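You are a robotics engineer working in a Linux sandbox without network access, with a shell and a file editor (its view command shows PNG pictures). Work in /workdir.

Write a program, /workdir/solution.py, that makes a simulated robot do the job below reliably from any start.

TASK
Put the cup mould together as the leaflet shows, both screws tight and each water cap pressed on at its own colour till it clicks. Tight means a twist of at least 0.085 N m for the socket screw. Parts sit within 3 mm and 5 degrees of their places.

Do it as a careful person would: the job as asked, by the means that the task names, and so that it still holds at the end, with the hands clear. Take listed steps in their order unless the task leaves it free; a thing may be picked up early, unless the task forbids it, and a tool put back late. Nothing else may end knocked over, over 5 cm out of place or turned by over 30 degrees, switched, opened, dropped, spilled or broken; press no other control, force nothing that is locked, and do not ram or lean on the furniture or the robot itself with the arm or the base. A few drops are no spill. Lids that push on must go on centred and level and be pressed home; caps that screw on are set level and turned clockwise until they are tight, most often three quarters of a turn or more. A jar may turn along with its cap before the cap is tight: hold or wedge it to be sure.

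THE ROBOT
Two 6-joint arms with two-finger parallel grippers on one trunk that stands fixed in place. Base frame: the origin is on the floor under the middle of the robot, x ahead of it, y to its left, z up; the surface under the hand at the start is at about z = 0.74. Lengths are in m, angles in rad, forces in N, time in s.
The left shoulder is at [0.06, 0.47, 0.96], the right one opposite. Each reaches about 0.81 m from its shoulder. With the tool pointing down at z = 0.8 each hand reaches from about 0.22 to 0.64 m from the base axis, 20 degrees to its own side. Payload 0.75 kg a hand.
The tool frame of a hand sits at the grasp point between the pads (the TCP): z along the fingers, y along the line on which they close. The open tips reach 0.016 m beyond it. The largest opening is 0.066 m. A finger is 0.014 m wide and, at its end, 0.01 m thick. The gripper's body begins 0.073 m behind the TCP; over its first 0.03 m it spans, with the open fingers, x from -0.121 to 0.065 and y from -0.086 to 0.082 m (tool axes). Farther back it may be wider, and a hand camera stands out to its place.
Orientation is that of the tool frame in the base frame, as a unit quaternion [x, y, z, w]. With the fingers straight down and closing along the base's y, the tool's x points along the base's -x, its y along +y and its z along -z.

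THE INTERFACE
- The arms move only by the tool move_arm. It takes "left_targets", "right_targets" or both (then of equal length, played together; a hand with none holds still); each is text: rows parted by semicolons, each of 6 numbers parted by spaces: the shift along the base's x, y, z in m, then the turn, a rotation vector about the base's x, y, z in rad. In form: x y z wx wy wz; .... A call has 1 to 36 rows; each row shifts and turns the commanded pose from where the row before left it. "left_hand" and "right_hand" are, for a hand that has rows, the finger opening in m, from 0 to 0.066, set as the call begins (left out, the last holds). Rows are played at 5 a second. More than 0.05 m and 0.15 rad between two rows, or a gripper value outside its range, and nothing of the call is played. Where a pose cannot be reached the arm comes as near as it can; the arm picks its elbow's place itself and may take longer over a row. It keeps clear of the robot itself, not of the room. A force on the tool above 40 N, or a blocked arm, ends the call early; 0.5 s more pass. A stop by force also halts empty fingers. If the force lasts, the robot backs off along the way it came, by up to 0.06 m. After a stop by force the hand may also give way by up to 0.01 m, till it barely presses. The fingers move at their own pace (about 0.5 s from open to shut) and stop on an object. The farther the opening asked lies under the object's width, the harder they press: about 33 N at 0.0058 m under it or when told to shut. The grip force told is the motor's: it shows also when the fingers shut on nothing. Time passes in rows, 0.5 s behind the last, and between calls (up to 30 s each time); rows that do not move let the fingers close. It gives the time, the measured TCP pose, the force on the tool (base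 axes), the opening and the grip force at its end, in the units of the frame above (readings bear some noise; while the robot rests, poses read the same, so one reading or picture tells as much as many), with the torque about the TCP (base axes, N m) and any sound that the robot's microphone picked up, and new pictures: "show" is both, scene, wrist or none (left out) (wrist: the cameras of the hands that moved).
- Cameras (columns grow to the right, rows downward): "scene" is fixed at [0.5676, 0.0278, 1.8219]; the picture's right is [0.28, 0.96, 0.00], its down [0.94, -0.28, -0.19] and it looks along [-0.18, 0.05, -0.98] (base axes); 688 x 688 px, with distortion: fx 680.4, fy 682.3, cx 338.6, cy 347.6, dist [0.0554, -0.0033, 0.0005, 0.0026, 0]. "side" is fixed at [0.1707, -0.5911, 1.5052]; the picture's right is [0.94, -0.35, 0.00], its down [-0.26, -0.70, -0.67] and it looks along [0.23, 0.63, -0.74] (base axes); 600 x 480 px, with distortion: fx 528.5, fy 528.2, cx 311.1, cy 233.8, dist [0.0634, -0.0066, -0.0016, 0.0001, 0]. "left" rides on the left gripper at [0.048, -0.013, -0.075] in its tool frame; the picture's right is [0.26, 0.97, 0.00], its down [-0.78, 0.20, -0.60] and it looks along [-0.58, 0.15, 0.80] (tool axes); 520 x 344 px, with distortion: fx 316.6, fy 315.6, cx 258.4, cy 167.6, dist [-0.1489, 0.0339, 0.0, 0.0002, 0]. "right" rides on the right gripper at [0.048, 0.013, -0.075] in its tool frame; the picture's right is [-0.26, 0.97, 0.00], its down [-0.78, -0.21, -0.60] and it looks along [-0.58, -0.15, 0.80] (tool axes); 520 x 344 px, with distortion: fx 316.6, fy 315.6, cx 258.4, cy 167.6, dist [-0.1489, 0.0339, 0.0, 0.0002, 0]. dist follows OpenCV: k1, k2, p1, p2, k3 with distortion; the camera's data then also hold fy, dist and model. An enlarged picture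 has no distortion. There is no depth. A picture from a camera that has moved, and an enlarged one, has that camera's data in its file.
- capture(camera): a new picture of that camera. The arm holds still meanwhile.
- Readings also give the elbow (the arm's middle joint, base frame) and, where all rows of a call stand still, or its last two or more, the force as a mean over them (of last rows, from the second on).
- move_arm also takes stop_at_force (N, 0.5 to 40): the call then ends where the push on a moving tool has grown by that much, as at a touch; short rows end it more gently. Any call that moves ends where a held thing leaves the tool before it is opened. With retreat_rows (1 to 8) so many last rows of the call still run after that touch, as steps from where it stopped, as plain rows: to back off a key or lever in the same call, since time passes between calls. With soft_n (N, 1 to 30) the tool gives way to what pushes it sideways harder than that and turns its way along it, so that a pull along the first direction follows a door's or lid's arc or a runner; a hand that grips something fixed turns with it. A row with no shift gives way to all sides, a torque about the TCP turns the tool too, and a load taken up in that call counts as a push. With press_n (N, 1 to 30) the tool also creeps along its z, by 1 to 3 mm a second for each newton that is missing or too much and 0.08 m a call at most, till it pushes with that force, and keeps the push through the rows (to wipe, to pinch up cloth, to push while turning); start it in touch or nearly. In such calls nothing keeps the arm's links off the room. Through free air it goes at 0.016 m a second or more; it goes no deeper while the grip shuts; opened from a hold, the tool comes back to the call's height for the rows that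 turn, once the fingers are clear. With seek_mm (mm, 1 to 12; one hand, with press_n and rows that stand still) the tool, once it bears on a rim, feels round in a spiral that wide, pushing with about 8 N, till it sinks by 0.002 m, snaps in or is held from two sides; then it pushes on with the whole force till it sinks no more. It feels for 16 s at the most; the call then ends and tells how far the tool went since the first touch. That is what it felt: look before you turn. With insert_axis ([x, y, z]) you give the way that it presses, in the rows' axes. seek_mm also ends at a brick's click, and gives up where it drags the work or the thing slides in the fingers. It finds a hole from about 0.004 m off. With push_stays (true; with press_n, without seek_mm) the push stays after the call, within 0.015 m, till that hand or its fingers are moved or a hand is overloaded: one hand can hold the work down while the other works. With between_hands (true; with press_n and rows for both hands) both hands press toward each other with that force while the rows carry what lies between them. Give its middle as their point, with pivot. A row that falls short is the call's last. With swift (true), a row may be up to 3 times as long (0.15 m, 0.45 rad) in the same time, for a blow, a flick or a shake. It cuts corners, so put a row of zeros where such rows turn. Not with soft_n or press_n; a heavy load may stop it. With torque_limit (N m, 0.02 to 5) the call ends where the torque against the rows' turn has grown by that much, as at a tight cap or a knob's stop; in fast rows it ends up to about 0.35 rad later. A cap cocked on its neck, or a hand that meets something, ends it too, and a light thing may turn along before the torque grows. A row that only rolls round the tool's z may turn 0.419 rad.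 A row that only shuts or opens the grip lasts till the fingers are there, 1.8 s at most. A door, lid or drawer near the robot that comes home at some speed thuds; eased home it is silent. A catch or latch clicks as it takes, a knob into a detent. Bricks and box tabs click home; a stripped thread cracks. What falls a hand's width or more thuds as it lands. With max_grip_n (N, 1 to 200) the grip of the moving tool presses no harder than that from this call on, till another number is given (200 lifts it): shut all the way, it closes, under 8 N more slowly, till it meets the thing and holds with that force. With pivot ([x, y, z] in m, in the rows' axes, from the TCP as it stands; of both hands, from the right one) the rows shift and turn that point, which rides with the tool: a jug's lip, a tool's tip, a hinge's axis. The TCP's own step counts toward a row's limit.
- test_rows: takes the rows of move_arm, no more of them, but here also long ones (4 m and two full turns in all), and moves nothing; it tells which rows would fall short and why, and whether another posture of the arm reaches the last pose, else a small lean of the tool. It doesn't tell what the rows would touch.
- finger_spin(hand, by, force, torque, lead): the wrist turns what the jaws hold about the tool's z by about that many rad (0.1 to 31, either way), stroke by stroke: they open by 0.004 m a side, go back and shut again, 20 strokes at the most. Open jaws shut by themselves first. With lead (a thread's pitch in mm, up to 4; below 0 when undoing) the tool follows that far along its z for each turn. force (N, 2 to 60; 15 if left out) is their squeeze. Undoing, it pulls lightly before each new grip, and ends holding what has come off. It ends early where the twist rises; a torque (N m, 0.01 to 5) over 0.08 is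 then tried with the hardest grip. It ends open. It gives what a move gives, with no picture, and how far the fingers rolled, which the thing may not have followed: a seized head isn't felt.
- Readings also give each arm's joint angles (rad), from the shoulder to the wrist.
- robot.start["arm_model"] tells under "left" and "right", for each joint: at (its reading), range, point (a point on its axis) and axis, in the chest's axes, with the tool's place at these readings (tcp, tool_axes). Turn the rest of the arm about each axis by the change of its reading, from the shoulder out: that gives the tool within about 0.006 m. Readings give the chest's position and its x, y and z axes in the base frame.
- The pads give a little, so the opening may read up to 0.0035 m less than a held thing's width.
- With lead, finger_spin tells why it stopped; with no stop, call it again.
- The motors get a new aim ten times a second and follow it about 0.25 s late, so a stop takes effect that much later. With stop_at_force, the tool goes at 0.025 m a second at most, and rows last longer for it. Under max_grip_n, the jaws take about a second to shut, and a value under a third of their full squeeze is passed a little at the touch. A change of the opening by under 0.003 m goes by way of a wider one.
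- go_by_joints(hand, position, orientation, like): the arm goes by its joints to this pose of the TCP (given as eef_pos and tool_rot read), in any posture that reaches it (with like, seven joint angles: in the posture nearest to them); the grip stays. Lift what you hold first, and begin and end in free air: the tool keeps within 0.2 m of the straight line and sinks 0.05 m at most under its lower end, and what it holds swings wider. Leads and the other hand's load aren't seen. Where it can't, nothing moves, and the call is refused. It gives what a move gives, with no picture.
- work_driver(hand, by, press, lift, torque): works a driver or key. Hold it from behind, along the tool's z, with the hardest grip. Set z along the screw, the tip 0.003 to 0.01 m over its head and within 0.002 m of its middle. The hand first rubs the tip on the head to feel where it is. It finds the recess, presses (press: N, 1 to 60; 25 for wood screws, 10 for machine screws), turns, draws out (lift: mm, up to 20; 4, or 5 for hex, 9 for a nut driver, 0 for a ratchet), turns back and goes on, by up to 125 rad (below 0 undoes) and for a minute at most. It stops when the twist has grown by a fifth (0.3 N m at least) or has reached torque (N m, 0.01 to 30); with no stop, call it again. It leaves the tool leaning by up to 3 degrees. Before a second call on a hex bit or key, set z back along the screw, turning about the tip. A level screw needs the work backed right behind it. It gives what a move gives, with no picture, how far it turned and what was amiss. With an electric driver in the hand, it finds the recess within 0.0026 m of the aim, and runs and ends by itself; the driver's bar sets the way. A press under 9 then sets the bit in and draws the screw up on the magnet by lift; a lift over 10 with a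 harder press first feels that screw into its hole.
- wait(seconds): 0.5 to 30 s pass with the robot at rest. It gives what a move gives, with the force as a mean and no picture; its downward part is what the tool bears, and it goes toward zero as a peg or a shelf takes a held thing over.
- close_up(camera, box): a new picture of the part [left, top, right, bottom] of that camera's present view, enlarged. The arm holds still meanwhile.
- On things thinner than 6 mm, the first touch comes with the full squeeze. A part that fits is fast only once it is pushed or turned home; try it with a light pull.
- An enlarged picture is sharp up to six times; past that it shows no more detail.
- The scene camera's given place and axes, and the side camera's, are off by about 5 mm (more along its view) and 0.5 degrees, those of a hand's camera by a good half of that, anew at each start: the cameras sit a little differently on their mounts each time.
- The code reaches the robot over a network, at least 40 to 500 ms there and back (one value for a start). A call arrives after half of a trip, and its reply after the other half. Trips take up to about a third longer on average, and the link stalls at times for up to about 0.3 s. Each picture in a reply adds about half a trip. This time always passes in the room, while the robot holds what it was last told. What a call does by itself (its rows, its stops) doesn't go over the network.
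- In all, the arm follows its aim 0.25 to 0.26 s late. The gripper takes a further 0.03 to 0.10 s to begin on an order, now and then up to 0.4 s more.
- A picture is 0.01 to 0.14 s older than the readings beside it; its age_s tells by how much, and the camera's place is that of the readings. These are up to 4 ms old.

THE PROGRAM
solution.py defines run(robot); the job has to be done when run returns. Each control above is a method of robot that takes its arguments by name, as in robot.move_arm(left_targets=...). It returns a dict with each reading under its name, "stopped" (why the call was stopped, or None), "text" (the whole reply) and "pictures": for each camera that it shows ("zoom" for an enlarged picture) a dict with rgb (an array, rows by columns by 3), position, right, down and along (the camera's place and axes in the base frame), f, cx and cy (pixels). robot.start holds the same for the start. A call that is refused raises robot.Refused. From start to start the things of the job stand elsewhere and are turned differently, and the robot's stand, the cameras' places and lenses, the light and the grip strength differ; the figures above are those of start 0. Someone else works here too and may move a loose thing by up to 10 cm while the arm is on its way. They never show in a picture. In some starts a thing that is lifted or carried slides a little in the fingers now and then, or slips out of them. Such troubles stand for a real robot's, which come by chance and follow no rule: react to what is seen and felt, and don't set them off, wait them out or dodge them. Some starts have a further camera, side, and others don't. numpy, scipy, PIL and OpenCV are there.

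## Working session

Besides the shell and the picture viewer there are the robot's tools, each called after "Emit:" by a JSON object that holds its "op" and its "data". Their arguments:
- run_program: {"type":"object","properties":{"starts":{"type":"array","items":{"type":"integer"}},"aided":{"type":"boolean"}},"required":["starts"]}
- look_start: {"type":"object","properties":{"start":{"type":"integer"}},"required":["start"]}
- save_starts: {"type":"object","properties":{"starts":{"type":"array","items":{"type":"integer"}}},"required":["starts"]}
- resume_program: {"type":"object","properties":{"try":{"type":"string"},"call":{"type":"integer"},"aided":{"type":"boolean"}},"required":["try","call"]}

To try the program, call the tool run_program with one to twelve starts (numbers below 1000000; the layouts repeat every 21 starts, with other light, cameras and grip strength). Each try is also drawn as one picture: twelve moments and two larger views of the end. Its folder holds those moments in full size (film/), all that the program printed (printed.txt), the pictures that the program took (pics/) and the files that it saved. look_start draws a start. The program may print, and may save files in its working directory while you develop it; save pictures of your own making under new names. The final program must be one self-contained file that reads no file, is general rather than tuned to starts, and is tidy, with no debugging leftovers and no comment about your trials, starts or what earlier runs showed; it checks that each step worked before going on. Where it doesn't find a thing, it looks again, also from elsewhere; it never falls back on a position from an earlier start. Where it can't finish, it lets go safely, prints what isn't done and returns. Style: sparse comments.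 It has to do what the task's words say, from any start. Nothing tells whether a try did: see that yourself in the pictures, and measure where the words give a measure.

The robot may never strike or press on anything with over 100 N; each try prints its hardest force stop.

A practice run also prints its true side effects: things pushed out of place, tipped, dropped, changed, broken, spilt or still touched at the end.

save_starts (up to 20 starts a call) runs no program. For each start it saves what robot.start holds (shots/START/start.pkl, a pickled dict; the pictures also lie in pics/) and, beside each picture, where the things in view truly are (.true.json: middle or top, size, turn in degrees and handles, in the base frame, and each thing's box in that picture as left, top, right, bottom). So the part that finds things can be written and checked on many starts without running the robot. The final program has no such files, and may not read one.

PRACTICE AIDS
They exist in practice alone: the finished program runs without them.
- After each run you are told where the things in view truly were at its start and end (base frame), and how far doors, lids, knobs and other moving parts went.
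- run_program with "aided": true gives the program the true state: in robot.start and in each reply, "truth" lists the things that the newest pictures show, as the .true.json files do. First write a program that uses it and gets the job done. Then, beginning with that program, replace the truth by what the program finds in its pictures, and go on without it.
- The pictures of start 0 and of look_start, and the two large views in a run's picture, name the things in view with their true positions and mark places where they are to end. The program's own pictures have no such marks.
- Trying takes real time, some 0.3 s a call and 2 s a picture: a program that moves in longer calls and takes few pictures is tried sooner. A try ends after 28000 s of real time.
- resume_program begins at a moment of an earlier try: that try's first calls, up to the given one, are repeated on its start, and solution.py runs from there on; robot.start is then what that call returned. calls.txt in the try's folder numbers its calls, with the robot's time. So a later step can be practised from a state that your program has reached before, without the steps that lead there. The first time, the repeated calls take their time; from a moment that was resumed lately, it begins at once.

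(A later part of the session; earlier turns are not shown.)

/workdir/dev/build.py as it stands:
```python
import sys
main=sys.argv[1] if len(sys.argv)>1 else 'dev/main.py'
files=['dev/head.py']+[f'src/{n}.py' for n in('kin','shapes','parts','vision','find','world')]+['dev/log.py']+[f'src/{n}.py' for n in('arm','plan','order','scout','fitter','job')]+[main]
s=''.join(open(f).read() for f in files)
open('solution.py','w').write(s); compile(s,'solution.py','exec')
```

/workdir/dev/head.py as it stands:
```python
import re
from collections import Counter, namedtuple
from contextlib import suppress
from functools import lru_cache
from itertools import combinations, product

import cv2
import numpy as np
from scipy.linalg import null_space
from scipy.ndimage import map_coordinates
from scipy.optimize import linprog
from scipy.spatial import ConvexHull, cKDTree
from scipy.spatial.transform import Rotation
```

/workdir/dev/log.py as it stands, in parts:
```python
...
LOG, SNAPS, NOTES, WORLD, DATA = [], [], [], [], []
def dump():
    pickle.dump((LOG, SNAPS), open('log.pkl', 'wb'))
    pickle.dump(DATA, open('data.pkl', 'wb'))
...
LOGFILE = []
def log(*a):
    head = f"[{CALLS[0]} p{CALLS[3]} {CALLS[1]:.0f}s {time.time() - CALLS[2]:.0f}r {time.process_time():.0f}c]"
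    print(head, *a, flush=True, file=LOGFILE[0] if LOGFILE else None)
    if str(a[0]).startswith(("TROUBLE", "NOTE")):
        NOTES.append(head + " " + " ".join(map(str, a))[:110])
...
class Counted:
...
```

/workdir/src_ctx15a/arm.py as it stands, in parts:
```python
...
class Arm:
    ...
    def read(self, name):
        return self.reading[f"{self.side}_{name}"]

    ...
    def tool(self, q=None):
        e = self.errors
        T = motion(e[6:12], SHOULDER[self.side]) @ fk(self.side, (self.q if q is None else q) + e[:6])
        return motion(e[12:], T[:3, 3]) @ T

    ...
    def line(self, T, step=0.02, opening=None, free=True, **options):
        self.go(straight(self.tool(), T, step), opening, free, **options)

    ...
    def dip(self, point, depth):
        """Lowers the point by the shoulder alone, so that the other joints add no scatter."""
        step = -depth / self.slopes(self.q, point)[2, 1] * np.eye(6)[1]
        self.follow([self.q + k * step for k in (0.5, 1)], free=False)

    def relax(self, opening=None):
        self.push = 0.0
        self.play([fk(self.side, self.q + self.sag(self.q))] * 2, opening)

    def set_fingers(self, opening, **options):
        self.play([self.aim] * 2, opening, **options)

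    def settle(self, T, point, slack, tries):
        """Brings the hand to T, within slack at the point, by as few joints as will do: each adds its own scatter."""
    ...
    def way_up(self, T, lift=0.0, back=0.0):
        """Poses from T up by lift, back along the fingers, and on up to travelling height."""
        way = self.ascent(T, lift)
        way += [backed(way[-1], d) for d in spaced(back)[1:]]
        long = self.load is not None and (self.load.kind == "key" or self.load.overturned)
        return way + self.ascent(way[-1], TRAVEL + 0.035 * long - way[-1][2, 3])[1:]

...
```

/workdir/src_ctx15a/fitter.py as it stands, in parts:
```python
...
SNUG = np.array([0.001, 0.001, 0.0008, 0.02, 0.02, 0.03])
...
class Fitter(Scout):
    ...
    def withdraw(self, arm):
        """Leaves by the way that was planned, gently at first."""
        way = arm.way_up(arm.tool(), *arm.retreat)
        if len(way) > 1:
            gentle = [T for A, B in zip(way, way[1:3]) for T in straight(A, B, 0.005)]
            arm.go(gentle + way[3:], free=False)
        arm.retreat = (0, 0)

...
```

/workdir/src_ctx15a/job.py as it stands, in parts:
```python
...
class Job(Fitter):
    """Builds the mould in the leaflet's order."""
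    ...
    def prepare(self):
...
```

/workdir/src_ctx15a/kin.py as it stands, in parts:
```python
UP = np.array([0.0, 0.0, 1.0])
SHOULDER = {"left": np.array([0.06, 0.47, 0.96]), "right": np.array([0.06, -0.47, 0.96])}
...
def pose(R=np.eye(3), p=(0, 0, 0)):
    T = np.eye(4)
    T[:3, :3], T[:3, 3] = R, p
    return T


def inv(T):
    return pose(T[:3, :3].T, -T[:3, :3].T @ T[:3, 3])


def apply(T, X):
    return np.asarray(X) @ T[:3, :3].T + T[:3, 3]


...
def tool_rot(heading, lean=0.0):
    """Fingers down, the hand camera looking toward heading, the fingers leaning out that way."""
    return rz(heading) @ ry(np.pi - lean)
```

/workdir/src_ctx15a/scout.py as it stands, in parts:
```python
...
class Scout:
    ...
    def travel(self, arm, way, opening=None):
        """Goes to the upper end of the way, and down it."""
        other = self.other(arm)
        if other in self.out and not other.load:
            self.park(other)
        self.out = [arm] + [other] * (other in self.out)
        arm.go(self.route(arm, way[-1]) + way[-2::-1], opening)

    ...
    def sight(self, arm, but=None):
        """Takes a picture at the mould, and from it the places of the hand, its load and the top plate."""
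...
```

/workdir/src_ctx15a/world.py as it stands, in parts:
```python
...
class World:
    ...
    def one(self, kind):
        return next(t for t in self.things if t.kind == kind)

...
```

```bash
cd /workdir; for s in 3 4; do grep -h "PAD\|HOLE\|Error\|Trouble" runs/031_start$s/log.txt | cut -d']' -f2-; echo; done
```

```text
 PAD 0.002 [-10.4  -1.2  14.4] [-10.5   0.8  14.9] 0.0 [1.9, -3.5, -0.6]
 PAD 0.002 [-8.7 -0.4 13.6] [-9.1  0.1 13.6] 7.0 [-2.2, 2.4, 0.0]
 PAD 0.002 [-8.5  0.1 13.6] [-8.2  0.1 14.1] 7.7 [0.5, 0.0, -1.1]
 PAD 0.002 [-6.7  0.1 12.9] [-6.7  0.1 12.9] 8.7 [-1.1, 0.0, 0.9]
 PAD 0.002 [-5.1 -0.7 13.2] [-5.4 -0.7 12.7] 8.6 [1.4, -1.5, 0.2]
 PAD 0.002 [-4.2 -0.3 12.1] [-3.7 -0.3 12.7] 9.0 [1.7, -1.4, -0.8]
 PAD 0.002 [-2.7 -0.3 11.9] [-2.1 -0.3 12.9] 8.5 [3.6, -4.6, -0.3]
 PAD 0.002 [ 6.7 -0.1 13.5] [ 6.7 -0.1 13.5] 8.6 [0.7, -0.1, -1.8]
 PAD 0.002 [ 7.9 -0.4 14.9] [ 7.9 -0.4 14.9] 0.0 [-0.5, 0.2, -0.3]
 PAD 0.002 [ 8.5  0.5 12.2] [ 8.5  0.2 12.2] 8.5 [-0.1, 0.2, 0.5]
 PAD 0.002 [11.1 -0.1 14.4] [11.6 -0.1 14.4] 0.0 [-0.7, 0.7, -0.9]
 PAD 0.002 [11.9 -0.3 12.6] [12.3 -0.3 13.1] 0.1 [-3.7, 3.2, -1.0]
 PAD 0.002 [12.7 -0.3 12.9] [12.   0.5 12.4] 0.0 [2.9, -3.1, -0.4]
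 PAD 0.009 [-10.9   0.    6.6] [-10.7   0.    6.9] 0.0 [-2.2, 2.1, -0.6]
 PAD 0.009 [-8.6 -0.3  6.4] [-8.8 -0.2  6.4] 6.8 [-2.8, 2.1, -2.0]
 PAD 0.009 [-8.2  0.1  6.2] [-8.6 -0.9  6.2] 7.3 [-1.9, 1.6, 0.3]
 PAD 0.009 [-6.  -0.4  6.4] [-6.6 -0.4  6.4] 8.3 [-1.1, 1.7, 0.1]
 PAD 0.009 [-5.4  0.4  5.6] [-5.   0.2  5.6] 8.8 [2.4, -2.3, -0.2]
 PAD 0.009 [-2.8  0.2  6.4] [-3.6  0.2  5.3] 8.9 [-1.5, 1.7, -0.3]
 PAD 0.009 [-3.  -0.7  6.9] [-2.6  0.7  6.9] 8.7 [-3.0, 2.5, 1.2]
 PAD 0.009 [6.5 0.  5.5] [6.5 0.  5.5] 9.0 [1.0, -0.9, 0.4]
 PAD 0.009 [ 7.7 -0.   7.1] [ 7.5 -0.   7.3] 8.8 [3.8, -4.8, 2.1]
 PAD 0.009 [ 9.6 -0.1  6.3] [ 9.9 -0.1  6.6] 7.5 [-3.5, 4.1, -0.2]
 PAD 0.009 [ 9.9 -0.1  6.6] [10.5 -0.1  6.3] 6.9 [2.3, -2.5, 0.4]
 PAD 0.009 [11.9  0.8  7. ] [12.4  0.4  7. ] 0.0 [1.0, -1.3, -0.1]
 PAD 0.009 [12.8 -0.5  5.4] [13.4  0.2  4.3] 0.0 [1.2, -1.2, 0.0]
 or 'out of reach'}")
<run_path>.Trouble: the left arm was stopped: out of reach

 PAD 0.002 [-11.4   1.1  13.4] [-11.4   1.2  13.4] 0.1 [1.2, -0.4, -0.7]
 PAD 0.002 [-9.7  0.1 13.1] [-10.8   0.5  13.3] 0.1 [-4.5, 5.1, -0.5]
 PAD 0.002 [-8.  0. 14.] [-7.7  0.4 15.5] 6.8 [3.0, -2.6, 3.9]
 PAD 0.002 [-6.1 -0.4 13. ] [-6.4 -0.4 12.5] 8.6 [1.0, -1.1, 1.5]
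 PAD 0.002 [-4.1  0.7 13.8] [-4.1  0.4 13.8] 8.9 [1.4, -2.0, 1.1]
 PAD 0.002 [-1.9 -0.7 14.4] [-2.3 -0.2 14.4] 8.5 [-0.6, 2.6, -1.9]
 PAD 0.002 [-2.7  0.1 11.7] [-2.7  0.6 11.7] 8.9 [-2.8, 3.0, -0.2]
 PAD 0.002 [ 5.9  0.7 14.4] [ 5.9  0.5 14.4] 7.3 [2.1, -1.0, 1.2]
 PAD 0.002 [ 7.5  0.4 12.8] [ 7.8 -0.2 12.3] 8.9 [-1.8, 2.4, 0.1]
 PAD 0.002 [ 7.8 -0.9 11.6] [ 8.9 -0.  12.1] 8.5 [-3.4, 2.7, 0.3]
 PAD 0.002 [10.7 -0.2 13.2] [10.8  0.2 13.8] 6.3 [1.1, -2.7, -0.4]
 PAD 0.002 [10.9  0.8 12.2] [12.4  0.3 12.1] 0.0 [2.5, -3.0, -1.5]
 PAD 0.002 [12.1 -0.8 11.8] [13.6  0.2 12.5] 0.2 [3.1, -3.4, -0.2]
 PAD 0.009 [-11.3   0.5   6.2] [-11.   -0.4   6.2] 0.2 [0.1, -0.5, -0.3]
 PAD 0.009 [-9.1  0.6  6.5] [-8.9  0.5  6.5] 6.8 [-3.1, 3.6, -0.2]
 PAD 0.009 [-7.6  0.8  6.3] [-7.6  0.8  6.3] 8.4 [1.4, -2.1, 0.1]
 PAD 0.009 [-7.  -0.1  6.3] [-7.   0.5  6.3] 8.8 [0.2, -0.1, -0.2]
 PAD 0.009 [-5.5  0.3  6.6] [-5.  -0.1  7.4] 8.8 [2.2, -2.9, 3.1]
 PAD 0.009 [-3.5 -0.1  5.7] [-4.  -0.1  5.2] 8.8 [3.8, -5.2, 0.2]
 PAD 0.009 [-1.9 -0.3  7. ] [-2.2 -0.3  6.5] 9.1 [1.3, -3.0, 1.7]
 PAD 0.009 [ 6.3 -0.7  6. ] [ 6.3 -0.4  6. ] 8.8 [2.8, -1.9, 0.8]
 PAD 0.009 [ 7.6 -0.7  6.5] [ 7.3 -0.7  6. ] 8.8 [3.9, -4.6, 0.9]
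 PAD 0.009 [ 9.1 -0.3  6.6] [ 9.7 -0.3  7.1] 7.6 [3.8, -4.4, 2.5]
 PAD 0.009 [7.4 0.1 2.6] [ 8.  -0.3  3.1] 9.1 [1.1, -0.4, 0.2]
 PAD 0.009 [11.6  0.1  6.7] [12.   0.6  6.6] 0.0 [1.6, -2.0, -0.8]
 PAD 0.009 [12.  -0.6  4.3] [12.7  0.1  5.3] 0.2 [2.7, -3.6, -0.2]
 or 'out of reach'}")
<run_path>.Trouble: the left arm was stopped: out of reach
```

```bash
cd /workdir; cat > dev/x_pad2.py <<'E'


def run(robot):
    LOGFILE.append(open("log.txt", "w"))
    robot = Counted(robot)
    try:
        job = Job(robot)
        WORLD.append(job.world)
        job.prepare()
        B = job.world.one("base").T
        arm = job.arms[0]
        nip = max((apply(B, (s * 0.112, -0.036, 0.027)) for s in (1, -1)), key=lambda p: p[1])
        R = tool_rot(np.arctan2(*(nip - SHOULDER["left"])[1::-1]), 0)
        def at(point, x, y, z):
            return pose(R, point - R @ (x, y, z))
        if robot.start["truth"][0]["centre"][0] < 0.35:
            for s in (1, -1):
                job.travel(arm, arm.way_up(at(nip, 0, s * 0.024, 0.026)), 0)
                job.sight(arm)
                for z in (0.013, 0.008, 0.003):
                    T = at(nip, 0, s * 0.022, z)
                    arm.line(T, 0.004)
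                    arm.settle(T, nip, SNUG, 3)
                    for y in (0.016, 0.013, 0.010):
                        arm.line(at(nip, 0, s * y, z), 0.002, free=False)
                        log("SIDE", z, y, (apply(inv(arm.tool()), nip) * 1e3).round(1), arm.read("contact_force"))
                    arm.line(T, 0.004, free=False)
                arm.retreat = (0.03, 0)
                job.withdraw(arm)
            job.travel(arm, arm.way_up(at(nip, 0, 0.005, 0.03)), 0)
            job.sight(arm)
            for k in range(2):
                T = at(nip, 0, 0.004, 0.021)
                arm.line(T, 0.004)
                arm.settle(T, nip, SNUG, 3)
                arm.dip(nip, 0.008)
                log("TOP", (apply(inv(arm.tool()), nip + 0.001 * UP) * 1e3).round(1), arm.read("contact_force"))
        else:
            pillar = max((t for t in job.world.things if t.kind == "pillar"), key=lambda t: t.T[1, 3])
            top = apply(pillar.T, 0.0685 * UP)
            R = tool_rot(np.arctan2(*(top - SHOULDER["left"])[1::-1]), 0.5)
            job.travel(arm, arm.way_up(at(top, 0.01, 0, 0.04)), 0.024)
            job.sight(arm)
            for z in (0.002, -0.008, -0.018, -0.028):
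                for x in (0.005, 0.010, 0.0135, 0.017, 0.021):
                    T = at(top, x, 0, z)
                    arm.line(T, 0.004, opening=0.024)
                    arm.settle(T, top, SNUG, 2)
                    arm.relax(0)
                    arm.set_fingers(0)
                    log("PILLAR", (apply(inv(arm.tool()), top) * 1e3).round(1), round(arm.width * 1e3, 1), arm.read("contact_force"))
                    arm.relax(0.024)
        arm.retreat = (0, 0.05)
        job.withdraw(arm)
    except Exception:
        traceback.print_exc(file=LOGFILE[0])
        NOTES.append(traceback.format_exc()[-300:])
    log("NOTE end")
    dump()
    LOGFILE[0].close()
    print("\n".join(NOTES[-3:]))
E
python3 dev/build.py dev/x_pad2.py
```

```text
(no output)
```

Emit:
{"op": "run_program", "data": {"starts": [3,4], "aided": true}}

```text
start 3: the program ran to its end; ended at 244 s after 97 calls; force stops 0; side effects: none; picture: runs/032_start3/film.png
truly, at the start (base frame, m): blue stripper plate middle [0.336, 0.367, 0.745], turned -65.0 degrees; thick cavity plate middle [0.575, 0.197, 0.754], turned 167.0 degrees; black runner plate middle [0.523, 0.352, 0.747], turned 48.0 degrees; guide pillar middle [0.597, 0.08, 0.779], turned -90.0 degrees; copper core middle [0.306, -0.347, 0.767], turned -80.0 degrees; brass stripper ring middle [0.505, -0.186, 0.745], turned -132.0 degrees; steel cavity insert middle [0.361, -0.214, 0.76], turned 115.0 degrees; guide pillar middle [0.597, 0.035, 0.779], turned -90.0 degrees; copper core middle [0.324, -0.276, 0.767], turned -4.0 degrees; brass stripper ring middle [0.642, -0.221, 0.745], turned 104.0 degrees; steel cavity insert middle [0.408, -0.356, 0.76], turned -63.0 degrees; sprue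 bush middle [0.417, -0.226, 0.753], turned 24.0 degrees; wide locating ring middle [0.35, -0.039, 0.746], turned -118.0 degrees; socket screw middle [0.553, -0.001, 0.752], turned -144.0 degrees; socket screw middle [0.549, -0.11, 0.752], turned -122.0 degrees; blue water cap middle [0.311, 0.147, 0.753], turned -133.0 degrees
truly, at the end (base frame, m): blue stripper plate middle [0.336, 0.367, 0.745], turned -65.0 degrees; thick cavity plate middle [0.575, 0.197, 0.754], turned 167.0 degrees; black runner plate middle [0.523, 0.352, 0.747], turned 48.0 degrees; guide pillar middle [0.597, 0.08, 0.779], turned -90.0 degrees; copper core middle [0.306, -0.347, 0.767], turned -80.0 degrees; brass stripper ring middle [0.505, -0.186, 0.745], turned -132.0 degrees; steel cavity insert middle [0.361, -0.214, 0.76], turned 115.0 degrees; guide pillar middle [0.597, 0.035, 0.779], turned -90.0 degrees; copper core middle [0.324, -0.276, 0.767], turned -4.0 degrees; brass stripper ring middle [0.642, -0.221, 0.745], turned 104.0 degrees; steel cavity insert middle [0.408, -0.356, 0.76], turned -63.0 degrees; sprue bush middle [0.417, -0.226, 0.753], turned 24.0 degrees; wide locating ring middle [0.35, -0.039, 0.746], turned -118.0 degrees; socket screw middle [0.553, -0.001, 0.752], turned -144.0 degrees; socket screw middle [0.549, -0.11, 0.752], turned -122.0 degrees; blue water cap middle [0.311, 0.147, 0.753], turned -133.0 degrees
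[97 p24 244s 178r 35c] NOTE end

start 4: the program ran to its end; ended at 179 s after 72 calls; force stops 0; side effects: mould pillar is still touched; picture: runs/032_start4/film.png
truly, at the start (base frame, m): blue stripper plate middle [0.361, 0.324, 0.745], turned 66.0 degrees; thick cavity plate middle [0.47, 0.31, 0.754], turned -90.0 degrees; black runner plate middle [0.611, 0.34, 0.747], turned 108.0 degrees; guide pillar middle [0.597, 0.08, 0.779], turned -90.0 degrees; copper core middle [0.644, 0.059, 0.767], turned -124.0 degrees; brass stripper ring middle [0.518, -0.327, 0.745], turned 101.0 degrees; steel cavity insert middle [0.419, -0.313, 0.76], turned 179.0 degrees; guide pillar middle [0.597, 0.035, 0.779], turned -90.0 degrees; copper core middle [0.303, -0.362, 0.767], turned 113.0 degrees; brass stripper ring middle [0.528, -0.207, 0.745], turned 132.0 degrees; steel cavity insert middle [0.38, 0.048, 0.76], turned 51.0 degrees; sprue bush middle [0.408, -0.072, 0.765], turned -23.0 degrees; wide locating ring middle [0.35, -0.148, 0.746], turned 166.0 degrees; socket screw middle [0.544, -0.056, 0.752], turned 20.0 degrees; socket screw middle [0.556, -0.143, 0.752], turned 40.0 degrees; blue water cap middle [0.309, 0.154, 0.753], turned 85.0 degrees
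truly, at the end (base frame, m): blue stripper plate middle [0.361, 0.324, 0.745], turned 66.0 degrees; thick cavity plate middle [0.47, 0.31, 0.754], turned -90.0 degrees; black runner plate middle [0.611, 0.34, 0.747], turned 108.0 degrees; guide pillar middle [0.597, 0.081, 0.779], turned -78.0 degrees; copper core middle [0.644, 0.059, 0.767], turned -124.0 degrees; brass stripper ring middle [0.518, -0.327, 0.745], turned 101.0 degrees; steel cavity insert middle [0.419, -0.313, 0.76], turned 179.0 degrees; guide pillar middle [0.597, 0.035, 0.779], turned -90.0 degrees; copper core middle [0.303, -0.362, 0.767], turned 113.0 degrees; brass stripper ring middle [0.528, -0.207, 0.745], turned 132.0 degrees; steel cavity insert middle [0.38, 0.048, 0.76], turned 51.0 degrees; sprue bush middle [0.408, -0.072, 0.765], turned -23.0 degrees; wide locating ring middle [0.35, -0.148, 0.746], turned 166.0 degrees; socket screw middle [0.544, -0.056, 0.752], turned 20.0 degrees; socket screw middle [0.556, -0.143, 0.752], turned 40.0 degrees; blue water cap middle [0.309, 0.154, 0.753], turned 85.0 degrees
^^^^^^^^^^
  File "solution.py", line 1367, in play
    raise Trouble(f"the {self.side} arm was stopped: {self.reading['stopped'] or 'out of reach'}")
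<run_path>.Trouble: the left arm was stopped: stopped in row 2 (left hand): the held thing left the tool; the commanded pose is now the measured one

[72 p18 179s 137r 30c] NOTE end
```

```bash
cd /workdir; for s in 3 4; do grep -h "SIDE\|TOP\|PILLAR\|Error\|Trouble" runs/032_start$s/log.txt | cut -d']' -f2-; echo; done; grep -n "PINCH\|PAD\b\|hand_points" src/*.py | grep -v "^src/plan" | cut -c1-170
```

```text
 SIDE 0.013 0.016 [-1.  15.5 11.2] [4.7, -6.2, -3.2]
 SIDE 0.013 0.013 [-0.9 13.9 11. ] [5.9, -5.3, -3.3]
 SIDE 0.013 0.01 [-1.1 12.9 11.5] [1.2, -3.1, -2.9]
 SIDE 0.008 0.016 [ 0.3 16.3  8.1] [4.5, -5.4, -1.0]
 SIDE 0.008 0.013 [ 0.6 13.7  8.1] [3.0, -2.9, -1.9]
 SIDE 0.008 0.01 [ 0.  12.6  7.6] [3.1, -4.7, -2.4]
 SIDE 0.003 0.016 [ 0.5 17.3  3.4] [-5.3, 5.6, 1.1]
 SIDE 0.003 0.013 [-1.4 13.6  1. ] [5.0, -5.6, -2.4]
 SIDE 0.003 0.01 [-1.6 12.5  0.5] [2.8, -4.3, -2.4]
 SIDE 0.013 0.016 [  0.4 -17.8  12.1] [4.6, -5.1, -1.9]
 SIDE 0.013 0.013 [ -0.2 -14.1  11.6] [6.6, -6.0, -2.4]
 SIDE 0.013 0.01 [ -0.3 -13.4  10.8] [7.6, -6.0, -2.4]
 SIDE 0.008 0.016 [ -0.6 -17.4   6.1] [-4.3, 4.5, 2.2]
 SIDE 0.008 0.013 [ -0.5 -14.8   6.9] [6.7, -6.4, -2.0]
 SIDE 0.008 0.01 [ -1.  -13.7   6.4] [5.5, -5.0, -3.2]
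 SIDE 0.003 0.016 [  0.6 -16.8   2.5] [5.5, -4.9, -2.5]
 SIDE 0.003 0.013 [  0.2 -14.1   2.5] [4.3, -5.3, -1.6]
 SIDE 0.003 0.01 [  0.3 -14.1   2.5] [5.7, -5.6, -1.7]
 TOP [-2.7  4.4 13.7] [-2.3, 3.3, 5.7]
 TOP [-1.1  3.8 17.3] [-0.2, 1.4, 1.8]

 PILLAR [6.  0.8 3.2] 10.9 [-4.9, 3.7, 0.2]
 PILLAR [10.2 -2.5  1.7] 0.1 [6.7, -4.5, -0.1]
 PILLAR [14.  -0.1  1.4] 0.0 [7.2, -4.6, -0.4]
 PILLAR [17.9 -0.7  1.7] 0.0 [6.8, -4.2, -0.3]
 PILLAR [23.8 -0.6  4.7] 0.0 [-4.0, 1.5, 1.4]
 PILLAR [ 7.9  0.1 -6.7] 11.0 [7.7, -6.7, -0.3]
 or 'out of reach'}")
<run_path>.Trouble: the left arm was stopped: stopped in row 2 (left hand): the held thing left the tool; the commanded pose is now the measured one

src/arm.py:4:PINCH = np.array([0.0041, 0, 0.0125])
src/arm.py:75:                  (load, apply(T, PINCH), 5))
src/arm.py:100:        x, y, z = np.moveaxis(apply_each(T[near], hand_points(self.side, OPEN, 30)).astype(np.float32), -1, 0)
src/arm.py:330:        held, pinch, across = tool @ self.grip, apply(tool, PINCH), tool[:3, 1]
src/fitter.py:28:        log("   at grasp", (small_motion(arm.tool() @ inv(tool), apply(tool, PINCH)) * 1e3).round(1))  #D
src/fitter.py:31:                arm.dip(apply(tool, PINCH), left)
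src/fitter.py:32:                log("   sunk", (small_motion(arm.tool() @ inv(tool), apply(tool, PINCH)) * 1e3).round(1), arm.read("contact_force"), ((LOG[-1][5] - arm.q
src/fitter.py:34:        log("   gripped", arm.width, arm.read("gripper_force"), (small_motion(arm.tool() @ inv(tool), apply(tool, PINCH)) * 1e3).round(1))  #D
src/fitter.py:50:        pinch, bodies = apply(tool, PINCH), self.world.bodies(None if thing.round else thing)
src/fitter.py:51:        P = apply_each(np.array([tool, backed(tool, 0.006)]), hand_points(arm.side, arm.opening, 4)).reshape(-1, 3)
src/scout.py:11:    P = [hand_points(arm.side, OPEN, 20)]
```

```bash
cd /workdir; export OMP_NUM_THREADS=1 OPENBLAS_NUM_THREADS=1; cat dev/ed.py
(timeout 280 python3 dev/p1.py 0 1 2 3 4 5 6 7 8 9 > my/p1_old_a.txt 2>&1 &  timeout 280 python3 dev/p1.py 10 11 12 13 14 15 16 17 18 19 > my/p1_old_b.txt 2>&1; wait); cat my/p1_old_a.txt my/p1_old_b.txt | cut -c1-420
```

```text
def sub(f,a,b,n=1):
    s=open(f).read(); assert s.count(a)>=1,(f,a); assert n==0 or s.count(a)==n,(f,a,s.count(a)); open(f,'w').write(s.replace(a,b))
def between(f,a,b,new):
    s=open(f).read(); assert s.count(a)==1,(f,a,s.count(a)); i=s.index(a); j=s.index(b,i+1) if b else len(s); open(f,'w').write(s[:i]+new+s[j:])
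[0 p0 0s 12r 11c]    time for screw {7: inf, 6: inf, 5: inf, 4: 30, 3: 26, 2: 22, 1: 18, 0: 14}
[0 p0 0s 15r 14c]    time for screw {7: 23, 6: 15, 5: 11, 4: 8, 3: 8, 2: 7, 1: 6, 0: 5}
0 [0.46 0.03] screw:l29/6/1@0[-19. 118.]->[-210.   60.] screw:l29/0/1@0[17. 90.]->[-390.  140.] core:r46/3/6 insert:r15/0/9 insert:l8/0/9 51
[0 p0 0s 55r 46c]    time for screw {7: 6, 6: 8, 5: 8, 4: 8, 3: 7, 2: 7, 1: 7, 0: 7}
1 [ 0.46 -0.02] insert:l22/0/9 insert:l29/1/9 30
2 [ 0.41 -0.07] insert:l36/0/9 insert:r0/0/9 39
[0 p0 0s 125r 109c]    time for screw {7: 24, 6: 14, 5: 13, 4: 9, 3: 8, 2: 7, 1: 6, 0: 5}
3 [ 0.46 -0.02] screw:l29/0/0@0[-19.  93.]->[-320.  160.] ring:r54/9/6(0.005, 0.06) insert:r15/0/10 insert:r8/0/9 34
[0 p0 0s 157r 140c]    time for screw {7: 7, 6: 9, 5: 8, 4: 6, 3: 6, 2: 5, 1: 5, 0: 4}
4 [ 0.46 -0.02] screw:l41/1/1@0[36. 84.]->[  -0. -160.] core:l41/16/6 insert:r8/0/9 insert:l15/0/9 31
[0 p0 0s 188r 170c]    time for screw {7: 7, 6: 9, 5: 8, 4: 8, 3: 7, 2: 7, 1: 7, 0: 7}
5 [0.51 0.18] screw:l41/1/1@0[170. 102.]->[-400.   90.] insert:r22/0/0@5[424.  58.]->[ 120. -110.] insert:l0/0/9 insert:l41/0/10 runner:l22/0/1@6[-338.  193.]->[-280.  110.]WEB 27
[0 p0 0s 215r 198c]    time for screw {7: 7, 6: 10, 5: 9, 4: 9, 3: 9, 2: 10, 1: 9, 0: 9}
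6 [0.46 0.08] insert:l8/0/9 insert:l0/0/9 22
[0 p0 0s 239r 221c]    time for screw {7: 14, 6: 16, 5: 16, 4: 15, 3: 14, 2: 14, 1: 13, 0: 12}
7 [ 0.41 -0.02] screw:r22/4/1@0[ 85. 154.]->[ -40. -150.] insert:l22/1/9 insert:r0/0/9 red cap:l50/2/9 40
[0 p0 0s 276r 256c]    time for ring {1: inf, 0: 35}
[0 p0 0s 278r 258c]    time for screw {7: 6, 6: 6, 5: 6, 4: 6, 3: 6, 2: 5, 1: 5, 0: 5}
[0 p0 0s 5r 6c]    time for screw {7: 8, 6: 9, 5: 8, 4: 7, 3: 6, 2: 5, 1: 5, 0: 4}
10 [ 0.46 -0.12] screw:r22/0/0@0[-73.  94.]->[-200. -160.] stripper:l50/4/6 insert:r0/0/9 insert:r0/0/9 40
[0 p0 0s 57r 47c]    time for screw {7: 21, 6: 23, 5: 22, 4: 21, 3: 20, 2: 19, 1: 18, 0: 17}
11 [0.46 0.08] screw:r54/7/2(0.005, 0.06)@0[188. 170.]->[ 100. -120.] insert:l41/1/10 insert:l0/0/9 45
[0 p0 0s 89r 78c]    time for screw {7: 7, 6: 10, 5: 10, 4: 9, 3: 9, 2: 8, 1: 8, 0: 8}
12 [ 0.46 -0.02] insert:r22/0/9 insert:r8/0/9 28
[0 p0 0s 121r 107c]    time for screw {7: 13, 6: 15, 5: 14, 4: 14, 3: 13, 2: 47, 1: 44, 0: 41}
[0 p0 0s 122r 108c]    time for screw {7: 7, 6: 10, 5: 9, 4: 9, 3: 9, 2: 8, 1: 8, 0: 8}
13 [0.51 0.13] insert:l8/0/9 insert:l22/0/9 33
14 [ 0.46 -0.02] insert:r22/2/9 insert:l15/0/9 25
[0 p0 0s 175r 158c]    time for screw {7: 27, 6: 22, 5: 20, 4: 17, 3: 15, 2: 13, 1: 11, 0: 9}
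15 [ 0.46 -0.02] screw:r22/3/0@0[ 76. 116.]->[ -40. -180.] insert:r8/0/9 insert:r22/0/9 runner:l15/0/1@6[-339.  211.]->[-380.  140.]WEB bush:r36/1/8 29
[0 p0 0s 210r 192c]    time for screw {7: 90, 6: 89, 5: 84, 4: 80, 3: 75, 2: 70, 1: 66, 0: 61}
[0 p0 0s 214r 196c]    time for screw {7: 10, 6: 9, 5: 9, 4: 7, 3: 6, 2: 6, 1: 5, 0: 5}
16 [0.46 0.03] screw:l42/3/2@0[  8. 158.]->[-350.   60.] screw:l22/0/0@0[-7. 93.]->[-270.   80.] insert:l8/0/9 insert:r15/1/9 34
17 [0.46 0.03] core:r41/5/5 insert:l15/0/9 insert:l41/0/10 bush:r29/4/7 30
[0 p0 0s 269r 249c]    time for screw {7: 56, 6: 30, 5: 27, 4: 19, 3: 16, 2: 14, 1: 11, 0: 7}
```

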